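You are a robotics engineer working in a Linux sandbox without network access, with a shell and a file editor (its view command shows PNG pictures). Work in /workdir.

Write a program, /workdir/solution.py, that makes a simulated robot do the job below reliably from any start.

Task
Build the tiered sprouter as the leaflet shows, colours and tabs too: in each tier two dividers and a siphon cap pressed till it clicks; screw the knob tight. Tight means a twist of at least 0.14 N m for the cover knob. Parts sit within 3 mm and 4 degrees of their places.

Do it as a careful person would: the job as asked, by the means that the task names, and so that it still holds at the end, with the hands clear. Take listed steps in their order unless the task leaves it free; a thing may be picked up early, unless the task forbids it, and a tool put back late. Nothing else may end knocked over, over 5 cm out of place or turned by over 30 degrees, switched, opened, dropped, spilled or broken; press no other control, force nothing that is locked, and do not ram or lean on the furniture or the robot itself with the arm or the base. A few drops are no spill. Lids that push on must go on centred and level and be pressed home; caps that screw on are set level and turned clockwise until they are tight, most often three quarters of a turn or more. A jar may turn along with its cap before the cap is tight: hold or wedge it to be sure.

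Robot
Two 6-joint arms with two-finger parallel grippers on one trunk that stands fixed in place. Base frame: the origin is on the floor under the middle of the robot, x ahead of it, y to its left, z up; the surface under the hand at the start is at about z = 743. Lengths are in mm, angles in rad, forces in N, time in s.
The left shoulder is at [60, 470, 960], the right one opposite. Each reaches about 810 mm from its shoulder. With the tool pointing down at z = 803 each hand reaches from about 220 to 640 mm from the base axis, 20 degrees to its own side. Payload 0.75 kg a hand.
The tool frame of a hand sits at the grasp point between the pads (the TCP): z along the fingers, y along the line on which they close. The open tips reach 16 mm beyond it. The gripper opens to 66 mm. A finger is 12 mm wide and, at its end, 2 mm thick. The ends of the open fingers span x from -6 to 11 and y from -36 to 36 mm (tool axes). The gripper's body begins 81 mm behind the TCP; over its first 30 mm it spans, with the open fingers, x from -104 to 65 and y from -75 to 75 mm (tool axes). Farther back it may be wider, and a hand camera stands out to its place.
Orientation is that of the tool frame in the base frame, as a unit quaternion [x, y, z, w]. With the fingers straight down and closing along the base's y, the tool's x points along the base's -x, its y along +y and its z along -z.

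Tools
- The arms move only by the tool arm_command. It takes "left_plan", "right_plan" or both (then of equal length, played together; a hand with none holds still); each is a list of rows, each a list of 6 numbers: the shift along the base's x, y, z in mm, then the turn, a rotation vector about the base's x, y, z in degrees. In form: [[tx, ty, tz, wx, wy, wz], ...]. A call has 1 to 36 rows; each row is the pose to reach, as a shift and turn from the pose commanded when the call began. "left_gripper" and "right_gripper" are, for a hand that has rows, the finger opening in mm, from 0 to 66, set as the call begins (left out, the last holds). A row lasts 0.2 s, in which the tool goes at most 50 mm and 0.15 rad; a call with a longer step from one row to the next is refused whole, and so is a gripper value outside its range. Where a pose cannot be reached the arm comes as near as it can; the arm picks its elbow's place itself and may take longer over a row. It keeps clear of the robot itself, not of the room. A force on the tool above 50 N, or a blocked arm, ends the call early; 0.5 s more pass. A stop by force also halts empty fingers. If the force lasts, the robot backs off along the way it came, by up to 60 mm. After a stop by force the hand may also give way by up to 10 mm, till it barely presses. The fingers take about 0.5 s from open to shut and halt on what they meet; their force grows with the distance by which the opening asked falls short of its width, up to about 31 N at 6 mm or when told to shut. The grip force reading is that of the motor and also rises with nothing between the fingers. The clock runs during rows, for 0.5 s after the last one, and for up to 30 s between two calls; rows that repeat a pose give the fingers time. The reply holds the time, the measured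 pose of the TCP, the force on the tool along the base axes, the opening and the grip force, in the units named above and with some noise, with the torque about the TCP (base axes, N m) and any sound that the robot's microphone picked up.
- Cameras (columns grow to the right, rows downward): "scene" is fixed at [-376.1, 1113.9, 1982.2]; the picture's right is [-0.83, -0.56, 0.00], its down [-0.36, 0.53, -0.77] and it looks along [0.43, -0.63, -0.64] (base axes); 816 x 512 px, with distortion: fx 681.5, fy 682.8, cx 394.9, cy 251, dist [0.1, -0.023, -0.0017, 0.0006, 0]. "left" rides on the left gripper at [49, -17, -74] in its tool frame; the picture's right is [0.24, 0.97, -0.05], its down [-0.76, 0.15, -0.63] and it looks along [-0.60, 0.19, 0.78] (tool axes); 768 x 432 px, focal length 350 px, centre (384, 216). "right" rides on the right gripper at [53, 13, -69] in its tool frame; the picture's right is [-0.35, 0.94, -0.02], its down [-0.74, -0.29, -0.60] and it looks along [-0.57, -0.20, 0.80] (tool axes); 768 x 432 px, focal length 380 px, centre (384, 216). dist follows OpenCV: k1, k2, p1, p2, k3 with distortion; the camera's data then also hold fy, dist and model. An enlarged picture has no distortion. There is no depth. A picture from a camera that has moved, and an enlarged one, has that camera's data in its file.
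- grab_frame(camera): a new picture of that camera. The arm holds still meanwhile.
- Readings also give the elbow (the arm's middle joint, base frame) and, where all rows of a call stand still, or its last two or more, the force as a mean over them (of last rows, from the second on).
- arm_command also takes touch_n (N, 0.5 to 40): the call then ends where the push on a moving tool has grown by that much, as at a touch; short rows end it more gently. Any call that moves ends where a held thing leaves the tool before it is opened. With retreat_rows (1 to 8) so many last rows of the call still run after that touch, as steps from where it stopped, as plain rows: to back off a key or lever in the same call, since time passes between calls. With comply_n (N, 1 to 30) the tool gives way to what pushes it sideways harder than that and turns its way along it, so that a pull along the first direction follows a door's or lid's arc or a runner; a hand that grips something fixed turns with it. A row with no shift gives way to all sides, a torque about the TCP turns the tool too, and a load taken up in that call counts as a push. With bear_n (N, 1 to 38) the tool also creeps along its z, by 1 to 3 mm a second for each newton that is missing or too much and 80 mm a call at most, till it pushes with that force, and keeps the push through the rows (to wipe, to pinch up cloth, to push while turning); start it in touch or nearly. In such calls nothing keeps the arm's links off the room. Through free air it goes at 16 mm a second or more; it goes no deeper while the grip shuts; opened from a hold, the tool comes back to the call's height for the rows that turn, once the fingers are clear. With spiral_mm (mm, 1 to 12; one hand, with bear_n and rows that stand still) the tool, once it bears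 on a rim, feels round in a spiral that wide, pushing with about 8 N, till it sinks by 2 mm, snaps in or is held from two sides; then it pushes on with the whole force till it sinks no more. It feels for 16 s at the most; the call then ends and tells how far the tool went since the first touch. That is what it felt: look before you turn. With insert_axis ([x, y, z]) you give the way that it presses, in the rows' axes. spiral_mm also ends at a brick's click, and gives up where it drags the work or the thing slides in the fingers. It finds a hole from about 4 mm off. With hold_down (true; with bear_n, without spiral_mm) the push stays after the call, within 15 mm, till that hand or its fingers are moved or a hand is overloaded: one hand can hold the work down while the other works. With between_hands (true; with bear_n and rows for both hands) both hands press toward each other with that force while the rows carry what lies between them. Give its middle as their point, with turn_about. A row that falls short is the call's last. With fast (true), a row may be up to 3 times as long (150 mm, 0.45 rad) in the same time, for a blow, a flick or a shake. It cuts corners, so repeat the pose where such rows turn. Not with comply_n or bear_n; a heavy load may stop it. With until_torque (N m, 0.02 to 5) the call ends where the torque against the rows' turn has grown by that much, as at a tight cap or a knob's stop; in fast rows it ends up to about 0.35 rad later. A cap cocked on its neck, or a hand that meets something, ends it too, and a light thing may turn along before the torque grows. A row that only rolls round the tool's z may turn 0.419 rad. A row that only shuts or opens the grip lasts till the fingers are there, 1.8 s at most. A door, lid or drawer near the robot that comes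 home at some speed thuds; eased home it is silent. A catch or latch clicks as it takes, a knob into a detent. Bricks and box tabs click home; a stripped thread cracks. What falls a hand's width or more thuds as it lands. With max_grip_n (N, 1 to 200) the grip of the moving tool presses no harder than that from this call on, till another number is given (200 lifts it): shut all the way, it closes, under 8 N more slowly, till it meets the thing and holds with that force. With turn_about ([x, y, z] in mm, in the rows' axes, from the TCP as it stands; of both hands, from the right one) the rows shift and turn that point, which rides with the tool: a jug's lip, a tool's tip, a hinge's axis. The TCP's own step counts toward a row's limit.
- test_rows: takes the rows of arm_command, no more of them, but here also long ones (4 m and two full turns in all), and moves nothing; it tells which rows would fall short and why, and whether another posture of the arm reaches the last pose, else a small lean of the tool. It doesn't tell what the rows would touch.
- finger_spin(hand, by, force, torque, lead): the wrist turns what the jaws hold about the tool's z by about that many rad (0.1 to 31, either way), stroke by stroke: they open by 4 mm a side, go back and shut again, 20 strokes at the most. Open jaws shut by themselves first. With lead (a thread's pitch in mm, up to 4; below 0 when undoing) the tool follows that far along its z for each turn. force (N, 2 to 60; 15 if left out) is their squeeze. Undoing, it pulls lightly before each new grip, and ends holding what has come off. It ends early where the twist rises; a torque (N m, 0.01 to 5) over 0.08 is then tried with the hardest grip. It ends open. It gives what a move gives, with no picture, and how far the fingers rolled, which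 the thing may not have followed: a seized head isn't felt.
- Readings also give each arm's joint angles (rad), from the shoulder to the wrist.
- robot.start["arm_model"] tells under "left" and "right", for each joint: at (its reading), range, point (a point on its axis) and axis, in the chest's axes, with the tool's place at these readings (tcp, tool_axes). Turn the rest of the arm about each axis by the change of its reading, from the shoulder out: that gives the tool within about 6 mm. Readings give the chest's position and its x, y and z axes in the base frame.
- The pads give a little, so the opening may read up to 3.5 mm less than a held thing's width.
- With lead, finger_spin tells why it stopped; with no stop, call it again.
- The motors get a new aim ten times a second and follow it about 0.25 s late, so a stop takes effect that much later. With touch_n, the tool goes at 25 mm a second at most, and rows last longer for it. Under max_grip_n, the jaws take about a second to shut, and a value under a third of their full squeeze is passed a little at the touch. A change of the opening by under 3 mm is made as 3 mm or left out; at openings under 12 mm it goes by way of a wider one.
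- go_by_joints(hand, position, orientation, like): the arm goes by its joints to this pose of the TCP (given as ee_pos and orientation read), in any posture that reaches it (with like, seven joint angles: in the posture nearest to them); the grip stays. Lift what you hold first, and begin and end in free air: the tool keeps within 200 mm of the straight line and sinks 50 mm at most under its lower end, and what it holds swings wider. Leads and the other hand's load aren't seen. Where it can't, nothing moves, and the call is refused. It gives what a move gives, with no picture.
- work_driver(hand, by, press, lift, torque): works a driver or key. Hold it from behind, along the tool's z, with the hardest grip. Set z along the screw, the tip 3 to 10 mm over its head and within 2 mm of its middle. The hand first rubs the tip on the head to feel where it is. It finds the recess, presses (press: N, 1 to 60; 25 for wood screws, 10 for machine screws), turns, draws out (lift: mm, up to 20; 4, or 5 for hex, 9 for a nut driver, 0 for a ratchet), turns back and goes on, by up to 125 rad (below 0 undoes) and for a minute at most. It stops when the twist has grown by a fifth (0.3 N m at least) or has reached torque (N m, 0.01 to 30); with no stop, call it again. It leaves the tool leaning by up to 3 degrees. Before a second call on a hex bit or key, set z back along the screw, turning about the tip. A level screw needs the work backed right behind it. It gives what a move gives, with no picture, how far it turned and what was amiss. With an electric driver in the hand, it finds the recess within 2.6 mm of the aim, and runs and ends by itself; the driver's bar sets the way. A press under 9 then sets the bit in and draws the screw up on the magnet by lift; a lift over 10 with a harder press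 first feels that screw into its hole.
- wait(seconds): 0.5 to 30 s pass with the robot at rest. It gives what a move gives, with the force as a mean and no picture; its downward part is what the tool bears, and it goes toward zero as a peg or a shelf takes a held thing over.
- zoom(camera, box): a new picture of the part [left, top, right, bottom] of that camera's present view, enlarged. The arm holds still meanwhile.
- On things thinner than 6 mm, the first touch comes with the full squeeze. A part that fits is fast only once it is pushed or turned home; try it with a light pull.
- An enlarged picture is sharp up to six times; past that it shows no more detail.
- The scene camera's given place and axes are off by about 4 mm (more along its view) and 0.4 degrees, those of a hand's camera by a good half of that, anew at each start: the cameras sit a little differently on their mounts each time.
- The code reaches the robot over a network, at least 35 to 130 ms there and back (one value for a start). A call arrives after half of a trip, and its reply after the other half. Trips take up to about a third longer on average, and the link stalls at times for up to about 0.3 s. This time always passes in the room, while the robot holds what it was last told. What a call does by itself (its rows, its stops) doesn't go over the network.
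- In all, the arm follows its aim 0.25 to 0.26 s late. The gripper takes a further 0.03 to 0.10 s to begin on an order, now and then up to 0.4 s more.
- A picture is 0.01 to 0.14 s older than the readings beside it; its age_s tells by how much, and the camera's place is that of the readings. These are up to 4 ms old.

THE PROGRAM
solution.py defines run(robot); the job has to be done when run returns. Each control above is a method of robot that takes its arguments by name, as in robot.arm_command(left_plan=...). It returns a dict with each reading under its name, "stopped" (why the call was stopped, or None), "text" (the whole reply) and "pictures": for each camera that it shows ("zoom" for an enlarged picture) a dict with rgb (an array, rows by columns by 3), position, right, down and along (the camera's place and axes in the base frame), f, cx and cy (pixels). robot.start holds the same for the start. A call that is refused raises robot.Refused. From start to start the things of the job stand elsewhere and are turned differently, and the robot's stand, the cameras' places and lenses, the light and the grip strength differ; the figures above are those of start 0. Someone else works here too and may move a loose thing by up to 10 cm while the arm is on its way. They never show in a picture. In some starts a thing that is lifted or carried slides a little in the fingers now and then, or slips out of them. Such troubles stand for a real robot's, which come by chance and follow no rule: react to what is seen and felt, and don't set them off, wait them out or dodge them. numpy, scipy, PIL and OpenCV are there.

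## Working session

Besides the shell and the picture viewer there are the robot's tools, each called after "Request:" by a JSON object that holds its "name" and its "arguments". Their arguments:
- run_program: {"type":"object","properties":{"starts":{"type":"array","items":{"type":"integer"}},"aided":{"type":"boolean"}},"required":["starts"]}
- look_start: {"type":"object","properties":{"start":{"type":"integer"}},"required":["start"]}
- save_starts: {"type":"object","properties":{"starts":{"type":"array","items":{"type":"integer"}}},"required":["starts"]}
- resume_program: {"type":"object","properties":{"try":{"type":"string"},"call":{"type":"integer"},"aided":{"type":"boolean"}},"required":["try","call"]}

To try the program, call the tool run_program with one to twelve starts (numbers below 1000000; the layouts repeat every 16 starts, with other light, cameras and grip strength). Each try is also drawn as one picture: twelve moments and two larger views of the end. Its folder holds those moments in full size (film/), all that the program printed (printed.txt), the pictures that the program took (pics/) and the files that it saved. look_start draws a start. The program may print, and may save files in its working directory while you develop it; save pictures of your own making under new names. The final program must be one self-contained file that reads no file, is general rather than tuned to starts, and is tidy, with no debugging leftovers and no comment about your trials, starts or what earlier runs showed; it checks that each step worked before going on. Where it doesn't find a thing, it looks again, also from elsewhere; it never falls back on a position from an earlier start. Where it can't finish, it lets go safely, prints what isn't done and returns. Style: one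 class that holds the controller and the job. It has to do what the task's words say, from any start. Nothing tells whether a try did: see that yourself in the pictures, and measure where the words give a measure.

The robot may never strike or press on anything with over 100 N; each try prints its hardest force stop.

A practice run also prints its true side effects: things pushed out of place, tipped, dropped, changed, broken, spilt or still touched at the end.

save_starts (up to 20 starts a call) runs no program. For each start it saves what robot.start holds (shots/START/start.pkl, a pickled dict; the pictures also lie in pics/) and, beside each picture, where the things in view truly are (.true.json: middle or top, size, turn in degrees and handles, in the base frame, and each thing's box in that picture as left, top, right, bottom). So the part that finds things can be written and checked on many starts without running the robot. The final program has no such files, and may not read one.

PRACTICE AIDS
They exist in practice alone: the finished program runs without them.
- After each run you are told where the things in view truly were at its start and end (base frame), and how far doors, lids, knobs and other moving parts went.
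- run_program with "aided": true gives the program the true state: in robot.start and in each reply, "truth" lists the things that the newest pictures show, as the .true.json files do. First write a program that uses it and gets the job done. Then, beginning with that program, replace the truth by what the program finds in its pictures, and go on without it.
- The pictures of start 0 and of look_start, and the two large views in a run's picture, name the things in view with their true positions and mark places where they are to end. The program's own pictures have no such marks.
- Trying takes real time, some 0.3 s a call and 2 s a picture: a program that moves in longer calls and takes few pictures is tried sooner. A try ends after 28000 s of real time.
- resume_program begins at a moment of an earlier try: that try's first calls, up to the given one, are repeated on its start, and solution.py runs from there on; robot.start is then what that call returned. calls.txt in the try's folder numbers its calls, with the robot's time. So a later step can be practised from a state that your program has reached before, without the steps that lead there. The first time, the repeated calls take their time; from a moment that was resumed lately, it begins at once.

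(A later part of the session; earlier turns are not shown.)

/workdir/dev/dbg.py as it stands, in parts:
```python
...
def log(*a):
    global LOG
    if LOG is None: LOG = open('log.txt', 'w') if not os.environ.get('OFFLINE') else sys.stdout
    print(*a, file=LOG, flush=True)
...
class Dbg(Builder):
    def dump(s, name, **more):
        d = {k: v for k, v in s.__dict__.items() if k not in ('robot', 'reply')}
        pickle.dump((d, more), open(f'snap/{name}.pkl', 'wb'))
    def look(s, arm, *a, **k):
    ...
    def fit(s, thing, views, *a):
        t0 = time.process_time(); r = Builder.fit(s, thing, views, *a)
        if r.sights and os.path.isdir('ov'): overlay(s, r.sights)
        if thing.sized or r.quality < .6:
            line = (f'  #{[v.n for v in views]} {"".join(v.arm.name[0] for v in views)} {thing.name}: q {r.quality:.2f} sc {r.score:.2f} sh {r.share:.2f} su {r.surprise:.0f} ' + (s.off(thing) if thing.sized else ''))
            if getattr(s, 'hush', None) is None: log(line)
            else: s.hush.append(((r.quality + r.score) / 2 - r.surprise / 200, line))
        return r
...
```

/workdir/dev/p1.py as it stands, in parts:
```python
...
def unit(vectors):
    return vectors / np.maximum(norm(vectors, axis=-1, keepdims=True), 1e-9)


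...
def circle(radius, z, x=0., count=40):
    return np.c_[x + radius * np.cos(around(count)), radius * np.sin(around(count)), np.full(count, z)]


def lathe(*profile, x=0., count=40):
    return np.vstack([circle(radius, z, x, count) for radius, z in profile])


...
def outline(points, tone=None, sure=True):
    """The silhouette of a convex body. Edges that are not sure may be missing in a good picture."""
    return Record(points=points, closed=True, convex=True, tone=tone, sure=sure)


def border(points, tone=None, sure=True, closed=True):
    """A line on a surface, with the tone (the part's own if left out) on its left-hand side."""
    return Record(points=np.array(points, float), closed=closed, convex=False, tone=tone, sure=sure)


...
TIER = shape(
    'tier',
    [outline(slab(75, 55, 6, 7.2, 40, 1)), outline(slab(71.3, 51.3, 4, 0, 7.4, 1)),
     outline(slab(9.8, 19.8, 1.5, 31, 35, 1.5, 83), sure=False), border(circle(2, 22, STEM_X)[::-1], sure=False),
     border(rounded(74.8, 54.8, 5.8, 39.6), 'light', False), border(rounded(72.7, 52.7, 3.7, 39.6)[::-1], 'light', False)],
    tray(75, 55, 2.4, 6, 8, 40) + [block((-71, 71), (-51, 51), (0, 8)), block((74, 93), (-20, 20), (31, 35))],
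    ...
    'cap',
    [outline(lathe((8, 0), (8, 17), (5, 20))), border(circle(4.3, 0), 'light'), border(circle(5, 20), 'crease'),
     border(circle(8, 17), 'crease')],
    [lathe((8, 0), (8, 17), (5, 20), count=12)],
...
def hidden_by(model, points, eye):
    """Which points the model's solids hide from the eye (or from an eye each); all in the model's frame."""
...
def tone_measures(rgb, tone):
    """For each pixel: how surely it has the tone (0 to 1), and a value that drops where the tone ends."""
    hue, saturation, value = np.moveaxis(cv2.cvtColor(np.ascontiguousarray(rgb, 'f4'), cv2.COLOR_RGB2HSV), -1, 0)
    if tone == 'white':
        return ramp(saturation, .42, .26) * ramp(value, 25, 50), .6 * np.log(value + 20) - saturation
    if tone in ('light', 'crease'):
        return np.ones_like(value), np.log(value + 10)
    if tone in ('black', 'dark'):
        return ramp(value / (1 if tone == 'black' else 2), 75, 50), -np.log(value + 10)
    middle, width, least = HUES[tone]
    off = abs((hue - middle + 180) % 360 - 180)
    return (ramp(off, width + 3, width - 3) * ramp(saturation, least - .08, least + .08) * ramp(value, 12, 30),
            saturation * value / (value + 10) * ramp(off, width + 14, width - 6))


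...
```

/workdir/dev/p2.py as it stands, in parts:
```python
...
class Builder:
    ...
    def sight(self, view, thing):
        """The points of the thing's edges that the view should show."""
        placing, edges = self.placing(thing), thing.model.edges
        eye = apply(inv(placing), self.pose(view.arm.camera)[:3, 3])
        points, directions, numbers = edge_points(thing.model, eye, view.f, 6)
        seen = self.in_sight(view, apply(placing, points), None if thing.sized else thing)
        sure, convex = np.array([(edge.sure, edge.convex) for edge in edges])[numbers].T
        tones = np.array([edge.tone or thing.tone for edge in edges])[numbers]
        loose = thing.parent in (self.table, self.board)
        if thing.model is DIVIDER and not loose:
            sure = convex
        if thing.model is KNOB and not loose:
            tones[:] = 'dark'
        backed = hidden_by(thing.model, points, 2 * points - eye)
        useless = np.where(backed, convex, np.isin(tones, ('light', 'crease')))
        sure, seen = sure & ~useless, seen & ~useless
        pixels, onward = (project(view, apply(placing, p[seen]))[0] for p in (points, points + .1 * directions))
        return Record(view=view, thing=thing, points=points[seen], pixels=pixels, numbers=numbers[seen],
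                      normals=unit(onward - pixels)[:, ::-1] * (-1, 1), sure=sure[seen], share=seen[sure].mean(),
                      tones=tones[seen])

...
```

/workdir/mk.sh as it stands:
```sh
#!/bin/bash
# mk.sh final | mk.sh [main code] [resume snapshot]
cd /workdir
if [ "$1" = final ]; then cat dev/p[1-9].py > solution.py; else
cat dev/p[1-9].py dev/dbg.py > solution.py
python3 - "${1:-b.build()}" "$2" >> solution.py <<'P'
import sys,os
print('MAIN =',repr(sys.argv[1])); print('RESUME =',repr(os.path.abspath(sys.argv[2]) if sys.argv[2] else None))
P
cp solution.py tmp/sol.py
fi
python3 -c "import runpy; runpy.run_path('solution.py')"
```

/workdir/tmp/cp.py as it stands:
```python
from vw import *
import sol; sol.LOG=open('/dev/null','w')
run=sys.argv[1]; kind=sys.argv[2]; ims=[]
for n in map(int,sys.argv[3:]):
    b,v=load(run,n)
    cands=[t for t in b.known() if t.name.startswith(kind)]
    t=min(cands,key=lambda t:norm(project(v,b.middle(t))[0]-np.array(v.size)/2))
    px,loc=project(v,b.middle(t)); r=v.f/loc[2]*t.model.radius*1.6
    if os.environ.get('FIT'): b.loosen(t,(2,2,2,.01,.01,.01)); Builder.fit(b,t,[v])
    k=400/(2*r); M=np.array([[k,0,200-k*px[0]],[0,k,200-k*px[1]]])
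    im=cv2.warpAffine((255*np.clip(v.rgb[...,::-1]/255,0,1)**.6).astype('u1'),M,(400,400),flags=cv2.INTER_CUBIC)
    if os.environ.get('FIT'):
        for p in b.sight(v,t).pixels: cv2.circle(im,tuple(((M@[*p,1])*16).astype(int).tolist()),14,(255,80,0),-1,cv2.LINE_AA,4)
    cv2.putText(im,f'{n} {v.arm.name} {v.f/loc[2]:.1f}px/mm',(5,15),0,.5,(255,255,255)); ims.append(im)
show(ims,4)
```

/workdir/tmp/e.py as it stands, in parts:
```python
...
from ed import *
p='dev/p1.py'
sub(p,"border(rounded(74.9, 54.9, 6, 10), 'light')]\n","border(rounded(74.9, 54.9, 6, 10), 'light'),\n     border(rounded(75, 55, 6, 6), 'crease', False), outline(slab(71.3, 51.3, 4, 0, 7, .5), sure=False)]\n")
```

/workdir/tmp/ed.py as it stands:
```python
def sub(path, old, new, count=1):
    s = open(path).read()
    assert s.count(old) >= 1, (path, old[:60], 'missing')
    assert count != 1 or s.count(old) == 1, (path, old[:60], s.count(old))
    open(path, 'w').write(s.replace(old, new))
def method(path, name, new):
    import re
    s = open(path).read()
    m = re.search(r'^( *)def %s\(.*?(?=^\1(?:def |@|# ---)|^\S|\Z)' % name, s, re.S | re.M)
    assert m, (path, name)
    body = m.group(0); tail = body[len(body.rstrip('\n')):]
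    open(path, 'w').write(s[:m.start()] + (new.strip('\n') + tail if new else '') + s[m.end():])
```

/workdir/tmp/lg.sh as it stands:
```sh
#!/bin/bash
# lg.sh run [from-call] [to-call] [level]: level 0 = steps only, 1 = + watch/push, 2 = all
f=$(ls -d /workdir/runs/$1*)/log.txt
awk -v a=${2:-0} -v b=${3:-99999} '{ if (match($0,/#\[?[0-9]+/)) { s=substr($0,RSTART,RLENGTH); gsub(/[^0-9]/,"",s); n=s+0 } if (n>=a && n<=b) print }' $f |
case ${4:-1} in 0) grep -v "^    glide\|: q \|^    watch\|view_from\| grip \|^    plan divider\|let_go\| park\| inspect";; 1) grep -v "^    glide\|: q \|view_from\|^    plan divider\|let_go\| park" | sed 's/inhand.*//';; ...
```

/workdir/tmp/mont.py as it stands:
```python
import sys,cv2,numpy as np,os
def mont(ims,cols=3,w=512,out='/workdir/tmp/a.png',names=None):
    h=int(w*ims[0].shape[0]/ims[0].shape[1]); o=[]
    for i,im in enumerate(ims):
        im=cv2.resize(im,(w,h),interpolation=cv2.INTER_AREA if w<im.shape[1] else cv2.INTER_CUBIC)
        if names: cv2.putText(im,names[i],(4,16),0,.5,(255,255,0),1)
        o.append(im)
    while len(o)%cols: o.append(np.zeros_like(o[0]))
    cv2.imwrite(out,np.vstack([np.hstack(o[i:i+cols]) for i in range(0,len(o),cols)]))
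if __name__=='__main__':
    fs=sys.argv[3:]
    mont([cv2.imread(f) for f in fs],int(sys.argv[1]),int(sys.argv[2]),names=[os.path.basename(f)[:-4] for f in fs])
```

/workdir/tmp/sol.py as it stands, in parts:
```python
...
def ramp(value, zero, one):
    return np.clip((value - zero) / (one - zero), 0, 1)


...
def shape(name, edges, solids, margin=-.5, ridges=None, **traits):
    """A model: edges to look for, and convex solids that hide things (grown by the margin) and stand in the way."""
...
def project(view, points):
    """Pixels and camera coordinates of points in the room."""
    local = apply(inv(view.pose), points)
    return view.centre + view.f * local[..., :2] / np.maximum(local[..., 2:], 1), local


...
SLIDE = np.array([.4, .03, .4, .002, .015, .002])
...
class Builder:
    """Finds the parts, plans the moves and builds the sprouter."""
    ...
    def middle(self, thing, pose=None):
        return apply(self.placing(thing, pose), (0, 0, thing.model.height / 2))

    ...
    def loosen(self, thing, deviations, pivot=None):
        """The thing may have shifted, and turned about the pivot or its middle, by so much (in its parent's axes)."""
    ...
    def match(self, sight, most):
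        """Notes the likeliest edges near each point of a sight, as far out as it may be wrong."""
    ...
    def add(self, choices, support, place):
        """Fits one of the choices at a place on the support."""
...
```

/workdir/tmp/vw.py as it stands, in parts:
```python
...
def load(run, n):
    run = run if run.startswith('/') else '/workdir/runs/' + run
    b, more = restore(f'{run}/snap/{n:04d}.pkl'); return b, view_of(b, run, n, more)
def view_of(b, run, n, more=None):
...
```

```bash
cd /workdir && cat > tmp/su.py <<'E'
# summary of runs: one line per add
import sys,glob,re
for f in sorted(sum((glob.glob(f'/workdir/runs/{a}*/log.txt') if '_' not in a else [f'/workdir/runs/{a}/log.txt'] for a in sys.argv[1:]),[]),key=lambda f:(f[:18],len(f),f)):
    out=''; 
    for l in open(f):
        m=re.match(r'#(\d+) t=(\d+) cpu=\d+ (\w+) ?(.*)',l)
        if m:
            n,t,k,a=m.groups()
            if k=='add': out+=f" |{n} "+('D' if a.startswith('.') else 'C' if 'siphon' in a else 'K' if 'knob' in a else 'V' if a.startswith("['cover") else 'T')
            elif k=='place_base': out+=f'{n} B'
            else: out+={'pick':'p','lose':'L','restage':'r','line_up':'.','thread':':','press':'P','set_down':'s','stroke':'o','tighten':'t','search':'?' if out else '','unstack':'U','nudge':'N'}.get(k,'')
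        elif 'seat FAILED' in l: out+='X'
        elif '!! lag' in l: out+='!'
        elif re.match(r'  #\d+ arm_command: (?!None)',l): out+='#'
        elif 'thud' in l and 'arm_command' in l: out+='*'
        elif l.startswith('END'): out+=' '+' '.join(l.split()[:3])
        elif 'Error' in l or l.startswith('GIVEUP'): out+=' '+l.strip()[:90]
    print(f.split('/')[3][:3]+'/'+f.split('/')[3][9:],re.sub(r'\.{5,}',lambda m:f'({len(m.group())})',out))
E
python3 tmp/su.py 034; tmp/lg.sh 034_start1 170 9999 2 | grep -v "glide\|view_from\|tier: q\|cover: q\|base: q\|park\| grip ((\| grip (66" | cut -c1-130 | head -70
```

```text
034/1 48 BpL?ps |72 TrpL?p:.. |129 Dp:.:. |172 Dp:.:. |211 CrpsL?rpL?rpL?rpL?rpL?rpL?rpL?rpL?rpL END 323 542.0
034/2 46 BpL?pL?ps |91 Tp:(5)Xp:(12):(12)s END 465 629.3
034/3 64 BpL?pL?pL?pL?pL END 110 235.2
034/4 52 Bps |71 Tp:. |102 Dp:.:. |148 Dp:.:. |185 Crpsrpsp:.P |270 Tp:... |325 Dp:.:. |367 Dp:.:. |414 Crpsp:. |461 Tp:. |494 Dp:.:. |533 Dp:.:.Xp:.:. |614 Crpsp:.P |676 VpL?p:. |714 Kp:.ooooooot END 906 1349.3
  #[171, 172] lr divider 4: q 0.84 sc 0.97 sh 0.57 su 6 at [366. -27. 794.] err [8.7 1.8 2.7] yaw -0.2 tilt 0.9/1
    watch True off [-1.2 -1.3 -0.4] [-0.2  1.5  0.2] inhand [-1.2 -0.8 -0.2 -0.4  1.4  0.2]
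#172 t=289 add . green tier [24.0, 0.0, 8.0]
    plan divider 1: right cost 2.0 tilts 8 8 w 4.3 goal [314. -15. 782.] lean 0 yaw 165 cpu 0.0
    plan divider 2: right cost 2.0 tilts 0 0 w 4.3 goal [314. -15. 782.] lean 0 yaw 165 cpu 0.0
    plan divider 3: right cost 1.9 tilts 0 0 w 4.3 goal [314. -15. 782.] lean 0 yaw 165 cpu 0.0
    plan divider 5: right cost 2.4 tilts 0 0 w 4.3 goal [314. -15. 782.] lean 0 yaw 165 cpu 0.0
    plan divider 6: right cost 1.9 tilts 0 0 w 4.3 goal [314. -15. 782.] lean 0 yaw 165 cpu 0.0
#174 t=296 pick .
  #[176] r divider 3: q 0.79 sc 0.86 sh 1.00 su 1 at [ 352. -463.  755.] err [8.6 0.2 3.3] yaw -0.4 tilt 0.0/0
  #[178] r divider 3: q 0.77 sc 0.83 sh 0.65 su 0 at [ 352. -463.  755.] err [ 8.6 -0.   3.1] yaw -0.4 tilt 0.0/0
    #180 grip (0,) w 3.2 N 24.9 F [1.1 0.9 1.5]
#181 t=306 seat .
  #[184, 185] lr divider 3: q 0.93 sc 0.91 sh 0.81 su 1 at [317. -15. 854.] err [7.6 0.7 3.3] yaw -0.3 tilt 0.2/0
    watch True off [-2.5 -0.  59.3] [ 0.   0.2 -0.1] inhand [ 0.5 -0.1 -1.3  0.3  0.2  0.1]
#185 t=310 thread . 32
#185 t=310 line_up . 38 [0.0, 0.0, 0.0] False
  #[188, 189] lr divider 3: q 0.91 sc 0.90 sh 0.81 su 0 at [314. -14. 837.] err [6.9 0.8 3.7] yaw -0.3 tilt 0.6/1
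    watch True off [ 0.6 -0.7 42. ] [-0.3 -0.4  0. ] inhand [ 0.6 -0.1 -1.4  0.3  0.2  0. ]
  #[196, 197] lr divider 3: q 0.91 sc 0.90 sh 0.76 su 0 at [314. -14. 824.] err [7.3 1.6 4. ] yaw -0.2 tilt 0.6/1
    watch True off [-0.1 -0.2 28.9] [-0.3 -0.3 -0. ] inhand [ 0.4 -0.1 -1.4  0.2 -0.1  0. ]
#197 t=323 thread . 18
#197 t=323 line_up . 24 [0.0, 0.0, 0.0] False
  #[199, 200] lr divider 3: q 0.86 sc 0.91 sh 0.75 su 0 at [314. -15. 819.] err [7.3 0.8 3.3] yaw -0.3 tilt 0.5/1
    watch True off [ 0.   0.2 24.6] [ 0.  -0.4  0. ] inhand [ 0.4 -0.1 -1.5  0.2 -0.2  0. ]
  #[203, 204] lr divider 3: q 0.83 sc 0.90 sh 0.68 su 1 at [314. -15. 809.] err [7.2 1.1 3.9] yaw -0.4 tilt 0.6/1
    watch True off [ 0.2  1.  14.2] [ 0.3 -0.5  0. ] inhand [ 0.3 -0.1 -1.3  0.3 -0.2 -0. ]
    push 2: moved [ 0.4  0.5 -0.5] z 807.0 F [-2.3 -5.1  2.4] w 3.2 {'stopped': None}
#205 t=331 let_go . green tier [315.0, -13.0, 782.0] [1.0, 1.0, 1.5, 0.02, 0.02, 0.01]
  #[210, 211] lr divider 3: q 0.71 sc 0.94 sh 0.70 su 2 at [315. -13. 794.] err [7.9 0.6 3.2] yaw -0.4 tilt 0.6/0
    watch True off [-0.3 -1.1 -0.5] [0.3 0.5 0. ] inhand [-0.2 -0.6 -0.1 -0.1  1.   0. ]
#211 t=336 add ['siphon cap 1', 'siphon cap 2', 'siphon cap 3'] green tier [50.0, 0.0, 10.0]
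#211 t=336 inspect siphon cap 1
  #[213] l siphon cap 1: q 0.25 sc 0.29 sh 1.00 su 9 at [559. 373. 762.] err [-3.8  3.2 23.3] tilt 6.9/90
  #[213] l siphon cap 1: q 0.85 sc 0.88 sh 1.00 su 1 at [569. 372. 744.] err [6.5 2.1 5.5] tilt 90.1/90
  #[213] l siphon cap 1: q 0.12 sc 0.17 sh 1.00 su 3 at [561. 373. 756.] err [-2.1  3.4 17.1] tilt 175.9/90
  #[213] l siphon cap 1: q 0.60 sc 0.64 sh 1.00 su 11 at [567. 371. 746.] err [4.4 1.3 6.6] tilt 98.8/90
#213 t=341 inspect siphon cap 2
  #[215] l siphon cap 2: q 0.20 sc 0.23 sh 1.00 su 10 at [295. 376. 768.] err [-8.7  5.3 29.2] tilt 4.3/89
  #[215] l siphon cap 2: q 0.94 sc 0.94 sh 1.00 su 2 at [311. 372. 744.] err [7.1 1.4 5.4] tilt 88.7/89
  #[215] l siphon cap 2: q 0.14 sc 0.17 sh 1.00 su 7 at [294. 377. 765.] err [-10.1   5.7  26.2] tilt 178.6/89
  #[215] l siphon cap 2: q 0.52 sc 0.58 sh 1.00 su 26 at [310. 371. 745.] err [ 6.1 -0.2  6.4] tilt 104.0/89
#215 t=344 inspect siphon cap 3
  #[217] l siphon cap 3: q 0.13 sc 0.16 sh 1.00 su 4 at [590. 257. 761.] err [-1.4  4.  13.9] tilt 1.3/90
  #[217] l siphon cap 3: q 0.90 sc 0.92 sh 1.00 su 0 at [600. 254. 749.] err [8.5 1.2 2.4] tilt 91.0/90
  #[217] l siphon cap 3: q 0.15 sc 0.18 sh 1.00 su 5 at [588. 258. 761.] err [-3.   4.6 13.8] tilt 178.6/90
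  #[217] l siphon cap 3: q 0.45 sc 0.49 sh 1.00 su 31 at [598. 253. 751.] err [6.8 0.5 4.4] tilt 105.5/90
#217 t=348 restage siphon cap 1
    plan siphon cap 1: left cost 19.8 tilts 15 0 w 21.4 goal [376. 320. 751.] lean 90 yaw 90 cpu 0.1
#217 t=348 pick .
  #[219] l siphon cap 1: q 0.87 sc 0.90 sh 1.00 su 1 at [570. 372. 743.] err [7.  1.9 4.5] tilt 90.0/90
  #[223] l siphon cap 1: q 0.83 sc 0.87 sh 1.00 su 1 at [570. 372. 743.] err [7.3 1.9 4.2] tilt 89.9/90
    #227 grip (0,) w 20.9 N 24.7 F [-6.1  1.3 16.7]
#228 t=364 set_down . [376.0, 320.0, 751.0]
  #[230] l siphon cap 1: q 0.24 sc 0.30 sh 0.59 su 7 at [371. 333. 762.] err [7.  1.6 4.1] tilt 90.6/90
  searched  #[230] l siphon cap 1: q 0.27 sc 0.33 sh 0.57 su 3 at [371. 333. 762.] err [7.1 1.7 3.8] tilt 91.3/90
#232 t=371 let_go . frame 7 [376.0, 320.0, 751.0] [3.0, 3.0, 1.5, 0.0, 0.0, 0.05]
  #[237] l siphon cap 1: q 0.55 sc 0.61 sh 1.00 su 4 at [375. 331. 749.] err [9.  2.1 1.8] tilt 89.8/88
#237 t=378 lose siphon cap 1
  #237 set_down FAILED
#237 t=378 search ['siphon cap 1'] .
  #[239] l siphon cap 1: q 0.50 sc 0.55 sh 1.00 su 8 at [371. 330. 755.] err [ 6.6 -0.9 -3. ] tilt 7.5/90
  #[239] l siphon cap 1: q 0.75 sc 0.79 sh 1.00 su 5 at [375. 331. 747.] err [ 9.1  2.5 -0.4] tilt 90.0/88
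  #[239] l siphon cap 1: q 0.56 sc 0.57 sh 1.00 su 8 at [371. 330. 753.] err [4.7 0.9 6.1] tilt 171.9/88
#239 t=381 inspect siphon cap 1
  #[241] l siphon cap 1: q 0.15 sc 0.18 sh 1.00 su 4 at [365. 330. 760.] err [ 1.4 -0.5  2.2] tilt 0.9/90
  #[241] l siphon cap 1: q 0.43 sc 0.47 sh 1.00 su 12 at [375. 327. 749.] err [ 9.  -1.6  2.1] tilt 99.7/88
  #[241] l siphon cap 1: q 0.04 sc 0.07 sh 1.00 su 2 at [368. 331. 752.] err [2.4 2.4 5.2] tilt 179.2/88
  #[241] l siphon cap 1: q 0.64 sc 0.69 sh 1.00 su 1 at [375. 330. 749.] err [8.9 0.6 1.9] tilt 92.0/88
  #[243] l siphon cap 1: q 0.23 sc 0.24 sh 1.00 su 7 at [364. 326. 767.] err [ 0.3 -5.4  9.2] tilt 1.8/90
```

```bash
cd /workdir && tmp/lg.sh 034_start1 244 270 2 | grep -v "glide\|view_from\|tier: q\|cover: q\|base: q\|park\| grip ((\| grip (66\|q 0.[012]" | cut -c1-130 | head -24; cd tmp; FIT=1 python3 cp.py 034_start1 siphon 230 237 241 249 251 253 257 259 2>&1 | tail -1
```

```text
  #[245] l siphon cap 1: q 0.82 sc 0.83 sh 1.00 su 0 at [374. 330. 750.] err [8.  0.8 3.2] tilt 88.4/88
  #[245] l siphon cap 1: q 0.37 sc 0.41 sh 1.00 su 4 at [373. 330. 753.] err [7.4 0.7 5.9] tilt 85.1/88
#245 t=392 restage siphon cap 1
    plan siphon cap 1: left cost 4.3 tilts 38 43 w 17.2 goal [368. 324. 743.] lean 8 yaw -150 cpu 0.2
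#245 t=392 pick .
  #[247] l siphon cap 1: q 0.40 sc 0.58 sh 0.30 su 0 at [374. 330. 750.] err [8.  0.7 3.3] tilt 88.5/88
#247 t=396 lose siphon cap 1
  #247 pick FAILED
#247 t=396 search ['siphon cap 1'] .
  #[249] l siphon cap 1: q 0.64 sc 0.66 sh 1.00 su 5 at [370. 331. 762.] err [6.1 0.3 3.8] tilt 3.5/90
  #[249] l siphon cap 1: q 0.75 sc 0.80 sh 1.00 su 3 at [370. 328. 752.] err [ 4.3 -1.4  5.5] tilt 87.0/88
  #[249] l siphon cap 1: q 0.65 sc 0.68 sh 1.00 su 5 at [370. 331. 758.] err [6.2 0.3 0.3] tilt 174.4/90
#249 t=399 inspect siphon cap 1
  #[251] l siphon cap 1: q 0.45 sc 0.51 sh 1.00 su 10 at [375. 326. 749.] err [ 9.  -2.6  1.6] tilt 98.0/88
  #[251] l siphon cap 1: q 0.66 sc 0.68 sh 1.00 su 3 at [375. 329. 748.] err [ 9.  -0.4  1.3] tilt 94.0/88
  #[253] l siphon cap 1: q 0.69 sc 0.72 sh 1.00 su 3 at [375. 331. 749.] err [8.8 1.9 2.3] tilt 85.8/88
  #[255] l siphon cap 1: q 0.83 sc 0.85 sh 1.00 su 0 at [373. 330. 750.] err [7.4 1.  3.4] tilt 88.4/88
  #[255] l siphon cap 1: q 0.40 sc 0.46 sh 1.00 su 5 at [373. 330. 753.] err [6.8 1.  6. ] tilt 85.1/88
#255 t=411 restage siphon cap 1
    plan siphon cap 1: left cost 4.3 tilts 38 43 w 17.2 goal [368. 324. 743.] lean 8 yaw -150 cpu 0.2
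#255 t=411 pick .
  #[257] l siphon cap 1: q 0.47 sc 0.64 sh 0.28 su 0 at [373. 330. 750.] err [7.5 0.9 3.4] tilt 88.5/88
#257 t=414 lose siphon cap 1
  #257 pick FAILED
```

View /workdir/tmp/a.png

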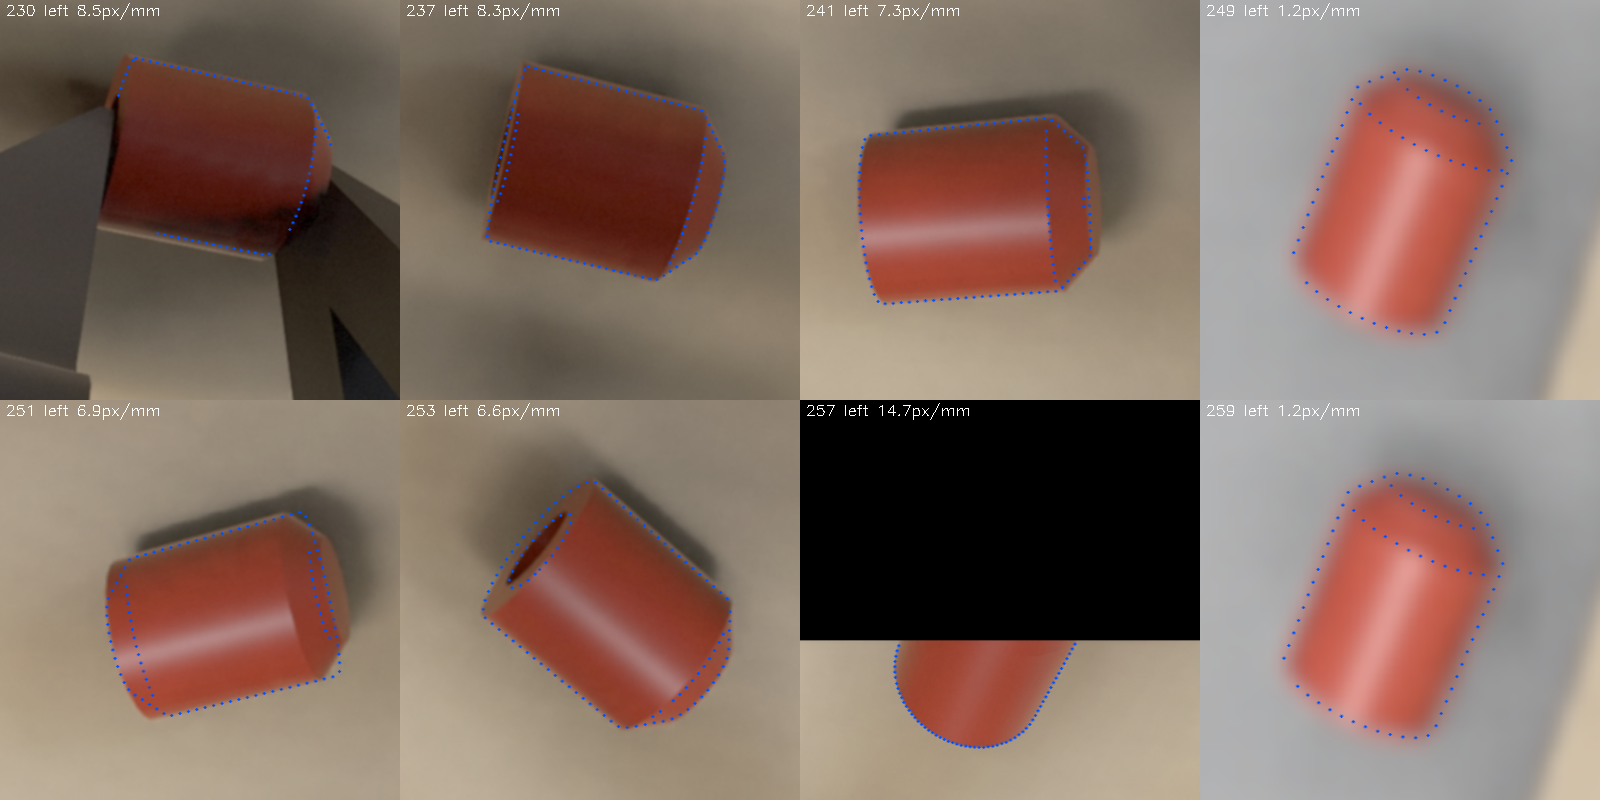

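```bash
cd /workdir && tmp/lg.sh 034_start4 240 270 2 | grep -v "glide\|view_from\|park\| grip (66" | cut -c1-125 | tail -22;  tmp/lg.sh 034_start4 560 578 2 | grep -v "glide\|view_from\|park\| grip (" | cut -c1-125; tmp/lg.sh 034_start4 870 999 1 | tail -12
```

```text
  #[240, 241] rl siphon cap 1: q 0.47 sc 0.54 sh 0.70 su 0 at [301.   7. 819.] err [-0.3  0.4  0.6] tilt 0.2/1
  searched  #[240, 241] rl siphon cap 1: q 0.49 sc 0.56 sh 0.70 su 0 at [301.   7. 819.] err [-0.3  0.5  0.6] tilt 0.2/1
  #[240, 241] rl green tier: q 0.89 sc 0.86 sh 0.43 su 2 at [342.  -4. 799.] err [-0.5  1.5  0.7] yaw 0.0 tilt 0.2/0
    watch True off [-0.3 -0.2 19.9] [ 0.3 -0.5  0.1] inhand [ 0.1  0.   0.  -0.1  0.2  0. ]
  #[250, 251] rl siphon cap 1: q 0.32 sc 0.38 sh 0.66 su 0 at [300.   7. 806.] err [-0.1  0.2  1.4] tilt 0.9/1
  searched  #[250, 251] rl siphon cap 1: q 0.51 sc 0.53 sh 0.49 su 9 at [301.   8. 801.] err [ 0.6  0.8 -3.5] tilt 5.4/1
    watch False off [0.6 0.4 7.5] [ 0.5 -0.6 -0. ] inhand [ 0.1  0.   0.  -0.1  0.2  0. ]
    push 2: moved [ 0.6 -0.9  1.1] z 815.9 F [ 2.4 -3.2 10.9] w 15.5 {'stopped': None}
    push 12: moved [-0.1  0.1 -0.1] z 815.8 F [ 0.9 -1.5 12. ] w 15.5 {'stopped': None}
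    push 18: moved [-0.2  0.1 -0.1] z 815.7 F [ 5.  -7.5 19.8] w 15.5 {'stopped': None}
    push 24: moved [-0.3  0.4 -0.1] z 815.6 F [ 5.3 -7.7 24.6] w 15.5 {'stopped': None}
#255 t=404 let_go . green tier [300.0, 7.0, 788.0] [0.5, 0.5, 0.5, 0.01, 0.01, 0.0]
    #257 grip ((30.71542098751796),) w 30.5 N 0.0 F [ 0.9 -0.2  1.2]
#258 t=408 press .
    push 12: moved [-0.2  1.  -0.2] z 826.5 F [ 4.8 -8.7  9.2] w 0.0 {'stopped': None}
    push 20: moved [ 0.2  0.3 -0.5] z 826.0 F [ 2.1 -3.5 18.2] w 0.0 {'stopped': None}
  #268 arm_command: None heard: snap
    push 28: moved [-0.4 -0.2 -0.9] z 825.1 F [ 4.2 -8.6 24.3] w 0.0 {'stopped': None, 'heard': 'snap'}
#270 t=429 add ['yellow tier'] green tier [0.0, 0.0, 34.0]
    plan yellow tier: right cost 1.8 tilts 0 0 w 2.5 goal [351.  -7. 813.] lean 0 yaw -16 cpu 0.0
  #[566, 567] lr divider 2: q 0.80 sc 0.78 sh 0.66 su 0 at [321.   4. 884.] err [ 0.4 -0.1 -0.6] yaw -0.2 tilt 0.1/1
  #[566, 567] lr orange tier: q 0.85 sc 0.68 sh 0.29 su 10 at [337.   0. 869.] err [0.8 1.1 0.2] yaw 0.7 tilt 0.1/0
    watch True off [ 0.3 -0.2 15.3] [0.1 0.1 0. ] inhand [ 0.5 -0.2  1.2 -0.   0.9  0.3]
    push 2: moved [ 1.2  1.  -0.2] z 884.0 F [ 2.   3.  14.4] w 3.0 {'stopped': None}
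#568 t=820 let_go . orange tier [323.0, 5.0, 857.0] [1.0, 1.0, 1.5, 0.02, 0.02, 0.01]
  #[573, 574] lr divider 2: q 0.91 sc 0.98 sh 0.56 su 4 at [323.   5. 869.] err [ 1.4  0.8 -0.3] yaw -0.0 tilt 2.1/0
  #[573, 574] lr orange tier: q 0.83 sc 0.77 sh 0.47 su 3 at [338.   0. 869.] err [0.6 0.4 0.2] yaw 0.4 tilt 0.1/0
    watch True off [-2.2 -1.3 -0.6] [-0.3  2.1  0.4] inhand [-1.1 -0.1 -0.5 -0.5  1.8  0.4]
  #574 seat FAILED
    plan divider 2: right cost 2.1 tilts 2 0 w 4.2 goal [322.   4. 857.] lean 0 yaw 166 cpu 0.1
#576 t=832 pick .
  #[578] r divider 2: q 0.95 sc 0.99 sh 0.71 su 5 at [324.   5. 869.] err [ 1.8  0.8 -0.2] yaw -0.1 tilt 3.5/0
    #885 roll 0.04 q5 -0.31 T 0.24 F [  7.  -10.6  19.8] z 927.6 
    push 19: moved [-0.1  0.2 -0. ] z 927.5 F [ 4.3 -8.2 19.3] w 30.0 {'stopped': None}
    #887 roll 0.04 q5 -0.29 T 0.19 F [ 0.9 -3.2 17.2] z 927.5 
    #888 roll 0.04 q5 -0.26 T 0.29 F [ 0.3 -2.6 16.7] z 927.5 
    #889 roll 0.04 q5 -0.21 T 0.29 F [ 1.7 -1.9 18.5] z 927.4 
    #891 grip ((49.395101824721905),) w 49.0 N 0.1 F [ 3.1 -5.4  1.8]
    watch_knob True h 0.1 shear [ 1.3 -3.2  0.1] tool off [-0.8  1.5 -2.6] [ 1.8 -3.9]
    #896 grip (0,) w 30.0 N 32.9 F [ 3.  -5.8  0.4]
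    #899 grip ((49.395101824721905),) w 49.0 N 0.0 F [-0.8  0.6  0.1]
    watch_knob True h -0.1 shear [ 0.2 -0.5  0.3] tool off [ 1.3 -1.  -0.6] [ 0.8 -0.9]
    #903 grip ((49.395101824721905),) w 49.0 N 0.0 F [-0.4  0.2  0. ]
END 906 1349.3 cpu 72.894141136
```

```bash
cd /workdir && python3 - <<'E'
import sys; sys.path.insert(0,'tmp')
from ed import *
sub('dev/dbg.py',"        pickle.dump((d, more)","        if name.isdigit(): d.update(album=[], ground_votes=s.ground_votes.astype('f2'))\n        pickle.dump((d, more)")
E
cat > tmp/ev.py <<'E'
# cases(kind): replays of logged fits -> list of (run, ns, name)
from vw import *
import sol, re; sol.LOG=open('/dev/null','w')
def cases(kind, runs, first=0):
    out=[]
    for r in runs:
      for f in sorted(glob.glob(f'/workdir/runs/{r}*/log.txt')):
        seen=set(); ctx=''
        for l in open(f):
            m=re.match(r'#\d+ t=\d+ cpu=\d+ (\w+)',l)
            if m and m[1] not in('view_from','park'): ctx=m[1]
            m=re.match(r'  #\[([\d, ]+)\] \w+ ([a-z \d]+): q ([\d.]+)',l)
            if m and kind in m[2] and m[1] not in seen and ctx not in ('search','survey','inspect','lose'):
                seen.add(m[1]); out.append((os.path.dirname(f),[int(n) for n in m[1].split(',')],m[2],ctx))
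    return out
def get(c):
    b,v=load(c[0],c[1][-1]); views=[view_of(b,c[0],n) for n in c[1][:-1]]+[v]
    return b,views,[t for t in b.parts if t.name==c[2]][0]
E
cat > tmp/t3.py <<'E'
from ev import *
C=cases('siphon',['034','028','027','026','025']); print(len(C))
tm0=sol.tone_measures
def shrink(b,v,t,most):
    k=most/(v.f/project(v,b.middle(t))[1][2])
    if k>=1: return v
    w=copy.copy(v); w.rgb=cv2.resize(v.rgb,None,fx=k,fy=k,interpolation=cv2.INTER_AREA); w.rgb=cv2.GaussianBlur(w.rgb,(0,0),.6); w.f=v.f*k; w.centre=(v.centre+.5)*k-.5; w.size=w.rgb.shape[1::-1]; return w
def tm1(rgb,tone):
    if tone!='red': return tm0(rgb,tone)
    red=np.log((rgb[...,0]+4)/(rgb[...,1]+4)); return ramp(red,.25,.5),red*.7
R=[]
for c in C:
    row=[]
    for most,tm in [(99,tm0),(4,tm0),(2.5,tm0),(99,tm1),(4,tm1),(2.5,tm1)]:
        b,views,t=get(c); sol.tone_measures=tm; b.loosen(t,SLIDE if t.parent in b.arms else (1.5,1.5,.3,0,0,.02))
        row.append(Builder.fit(b,t,[shrink(b,v,t,most) for v in views]).quality)
    R.append(row)
R=np.array(R)
for ctx in set(c[3] for c in C):
    k=np.array([c[3]==ctx for c in C]); print(ctx,k.sum(),(100*R[k].mean(0)).round(),(100*R[k].min(0)).round())
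E
./mk.sh; cd tmp; python3 t3.py
```

```text
80
set_down 10 [83. 86. 88. 92. 92. 91.] [25. 47. 69. 85. 86. 84.]
pick 42 [76. 90. 91. 91. 92. 92.] [40. 61. 75. 75. 77. 77.]
line_up 12 [62. 62. 66. 77. 77. 79.] [38. 38. 45. 52. 52. 58.]
seat 6 [75. 75. 78. 84. 84. 84.] [65. 65. 64. 69. 69. 60.]
let_go 10 [83. 90. 92. 93. 94. 93.] [54. 70. 84. 82. 84. 84.]
```

```bash
cd /workdir && tmp/lg.sh 034_start1 72 96 2 | grep -v "glide\|park\| grip (" | cut -c1-135 | head -30; tmp/lg.sh 034_start4 676 686 2 | grep "cover" | cut -c1-135 | head -5
```

```text
  #[72] r base: q 0.74 sc 0.68 sh 0.42 su 1 at [340. -18. 757.] err [7.  2.5 3.6] yaw 0.8 tilt 0.2/0
#72 t=162 add ['green tier'] base [0.0, 0.0, 36.0]
#72 t=162 inspect green tier
#72 t=162 view_from right [526.69, -252.64, 763.15] 270 62 0.44
  #[74] r green tier: q 0.49 sc 0.73 sh 0.54 su 2 at [ 528. -262.  763.] err [7.9 0.1 2.3] yaw -0.1 tilt 0.0/0
#74 t=167 view_from right [526.69, -252.64, 763.15] 270 62 1.34
  #[76] r green tier: q 0.50 sc 0.75 sh 0.63 su 5 at [ 528. -261.  764.] err [7.7 0.8 2.5] yaw -0.2 tilt 0.0/0
#76 t=170 view_from right [526.69, -252.64, 763.15] 270 62 -0.46
  #[78] r green tier: q 0.50 sc 0.77 sh 0.52 su 1 at [ 527. -262.  763.] err [7.5 0.4 2.3] yaw -0.3 tilt 0.0/0
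#78 t=175 view_from right [526.69, -252.64, 763.15] 270 62 2.24
  #[80] r green tier: q 0.50 sc 0.73 sh 0.61 su 3 at [ 528. -261.  763.] err [8.  0.7 2.4] yaw -0.1 tilt 0.0/0
  #80 inspect FAILED
#80 t=180 restage green tier
    plan green tier: right cost 2.5 tilts 0 0 w 2.6 goal [ 256. -144.  734.] lean 0 yaw 0 cpu 0.0
#80 t=180 pick .
  #[82] r green tier: q 0.37 sc 0.69 sh 0.34 su 2 at [ 528. -261.  763.] err [8.2 0.7 2.5] yaw -0.1 tilt 0.0/0
#82 t=183 lose green tier
  #82 pick FAILED
#82 t=183 search ['green tier'] .
#82 t=183 view_from right [526.69, -252.64, 742.16] 330 68
  #[84] r green tier: q 0.91 sc 0.81 sh 0.55 su 0 at [ 528. -261.  763.] err [8.4 1.1 2. ] yaw -0.3 tilt 1.5/0
#84 t=186 inspect green tier
#84 t=186 view_from right [527.59, -251.3, 762.88] 270 62 0.44
  #[86] r green tier: q 0.47 sc 0.70 sh 0.54 su 7 at [ 528. -261.  764.] err [7.9 0.9 3. ] yaw -0.1 tilt 0.2/0
#86 t=189 view_from right [527.59, -251.3, 762.88] 270 62 1.34
  #[88] r green tier: q 0.63 sc 0.77 sh 0.62 su 2 at [ 528. -261.  764.] err [8.  0.9 3.4] yaw -0.3 tilt 1.2/0
    mark green tier [0.05000000074505806, 1.0] True
    plan green tier: right cost 2.2 tilts 1 0 w 2.6 goal [340. -19. 773.] lean 0 yaw 166 cpu 0.0
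#88 t=192 view_from left [339.83, -19.37, 766.29] 310 40 -1.05
#89 t=196 pick .
#676 t=979 add ['cover'] orange tier [0.0, 0.0, 34.0]
    plan cover: left cost 2.4 tilts 8 8 w 23.0 goal [347.  -2. 884.] lean 0 yaw -14 cpu 0.0
  #[680] l cover: q 0.11 sc 0.38 sh 0.39 su 3 at [557. 152. 764.] err [ -6.6 -88.8  -0.2] yaw -0.2 tilt 0.1/0
#680 t=990 lose cover
#680 t=990 search ['cover'] .
```

```bash
cd /workdir && r=runs/034_start; python3 tmp/mont.py 2 700 ${r}1/ov/0074.jpg ${r}1/ov/0082.jpg
```

```text
(no output)
```

View /workdir/tmp/a.png

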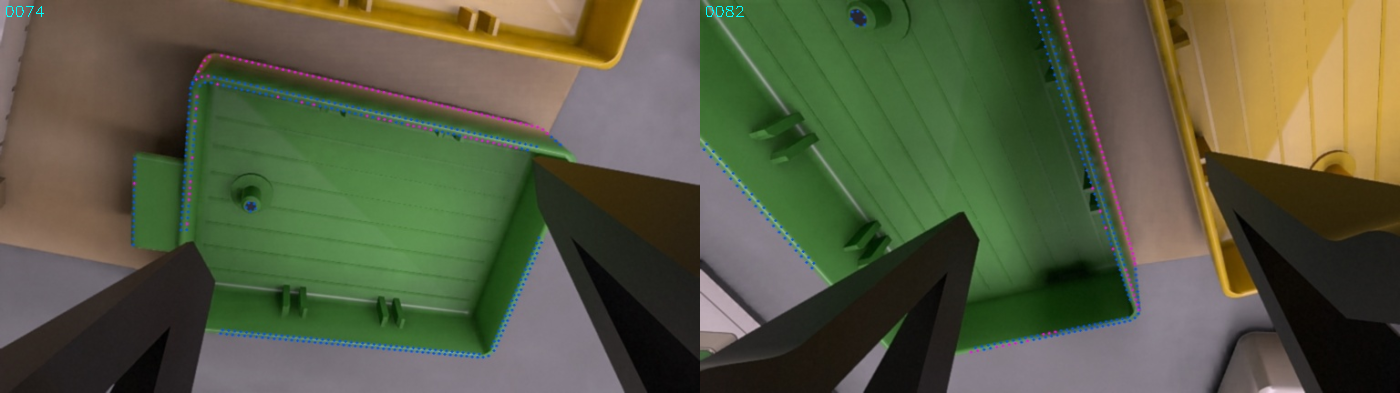

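```bash
cd /workdir && cat > tmp/t4.py <<'E'
from ev import *
for kind in sys.argv[2:]:
    C=cases(kind,sys.argv[1].split(',')); C=C[::len(C)//150+1]; R=[]
    for c in C:
        b,views,t=get(c); b.loosen(t,SLIDE if t.parent in b.arms else (1.5,1.5,.3,0,0,.02)); r=Builder.fit(b,t,views); R.append((r.quality,r.score))
    R=np.array(R)
    for ctx in sorted(set(c[3] for c in C)):
        k=np.array([c[3]==ctx for c in C]); w=np.flatnonzero(k)[R[k,0].argmin()]; print(kind,ctx,k.sum(),(100*R[k].mean(0)).round(),(100*np.sort(R[k,0])[:4]).round(),C[w][0][14:],C[w][1])
E
cd tmp; python3 t4.py 034 tier; cd ..; python3 - <<'E'
import sys; sys.path.insert(0,'tmp')
from ed import *
sub('dev/p1.py',"""    if tone in ('black', 'dark'):""","""    if tone == 'redder':
        redness = np.log((rgb[..., 0] + 4) / (rgb[..., 1] + 4))
        return ramp(redness, .25, .5), .7 * redness
    if tone in ('black', 'dark'):""")
sub('dev/p1.py',"[outline(lathe((8, 0), (8, 17), (5, 20))), border(circle(4.3, 0), 'light'), border(circle(5, 20), 'crease'),\n     border(","[outline(lathe((8, 0), (8, 17), (5, 20)), 'redder'), border(circle(4.3, 0), 'light'),\n     border(circle(5, 20), 'crease'), border(")
sub('dev/p2.py',"""        backed = hidden_by(""","""        if thing.model is TIER:
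            facing = abs((np.cross(directions, (0, 0, 1)) * unit(eye - points)).sum(1))
            sure &= (facing > .45) | (points[:, Z] > TIER.height - 2)
        backed = hidden_by(""")
E
./mk.sh; cd tmp; python3 t4.py 034 tier divider cover base knob
```

```text
tier let_go 7 [83. 80.] [72. 78. 79. 84.] 034_start2 [167, 168]
tier line_up 56 [78. 73.] [42. 48. 54. 55.] 034_start4 [706, 707]
tier pick 7 [82. 78.] [37. 60. 90. 95.] 034_start1 [82]
tier seat 17 [89. 80.] [62. 73. 76. 88.] 034_start4 [84, 85]
tier set_down 1 [11. 19.] [11.] 034_start2 [456]
tier let_go 7 [84. 80.] [65. 76. 81. 88.] 034_start2 [167, 168]
tier line_up 56 [79. 70.] [ 0.  0.  0. 54.] 034_start4 [309, 310]
tier pick 7 [87. 79.] [54. 80. 90. 95.] 034_start4 [75]
tier seat 17 [90. 80.] [63. 70. 80. 89.] 034_start4 [693, 694]
tier set_down 1 [20. 21.] [20.] 034_start2 [456]
divider let_go 9 [87. 95.] [79. 80. 83. 85.] 034_start4 [184, 185]
divider line_up 37 [90. 82.] [76. 80. 80. 81.] 034_start4 [359, 360]
divider pick 18 [79. 89.] [61. 70. 73. 74.] 034_start4 [537]
divider seat 9 [88. 77.] [74. 80. 88. 89.] 034_start4 [117, 118]
cover let_go 1 [97. 98.] [97.] 034_start4 [713, 714]
cover line_up 4 [93. 97.] [87. 94. 95. 95.] 034_start4 [738, 739]
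cover pick 3 [69. 79.] [11. 97. 98.] 034_start4 [680]
cover seat 3 [94. 97.] [92. 95. 96.] 034_start4 [729, 730]
cover stroke 6 [98. 99.] [98. 98. 98. 98.] 034_start4 [752, 753]
cover tighten 2 [98. 97.] [97. 98.] 034_start4 [892, 893]
base let_go 3 [81. 71.] [73. 81. 90.] 034_start1 [72]
base line_up 1 [38. 27.] [38.] 034_start2 [311]
base pick 21 [58. 65.] [11. 38. 38. 40.] 034_start1 [50]
base seat 4 [77. 72.] [20. 94. 96. 98.] 034_start2 [178]
base set_down 3 [66. 46.] [59. 65. 74.] 034_start1 [65]
base stroke 6 [52. 66.] [49. 50. 51. 51.] 034_start4 [781]
base tighten 2 [54. 67.] [48. 59.] 034_start4 [900]
knob line_up 2 [64. 78.] [62. 67.] 034_start4 [738, 739]
knob pick 2 [93. 94.] [92. 94.] 034_start4 [719]
knob seat 1 [68. 83.] [68.] 034_start4 [729, 730]
knob stroke 6 [90. 93.] [87. 87. 90. 90.] 034_start4 [752, 753]
knob tighten 2 [94. 95.] [94. 95.] 034_start4 [892, 893]
```

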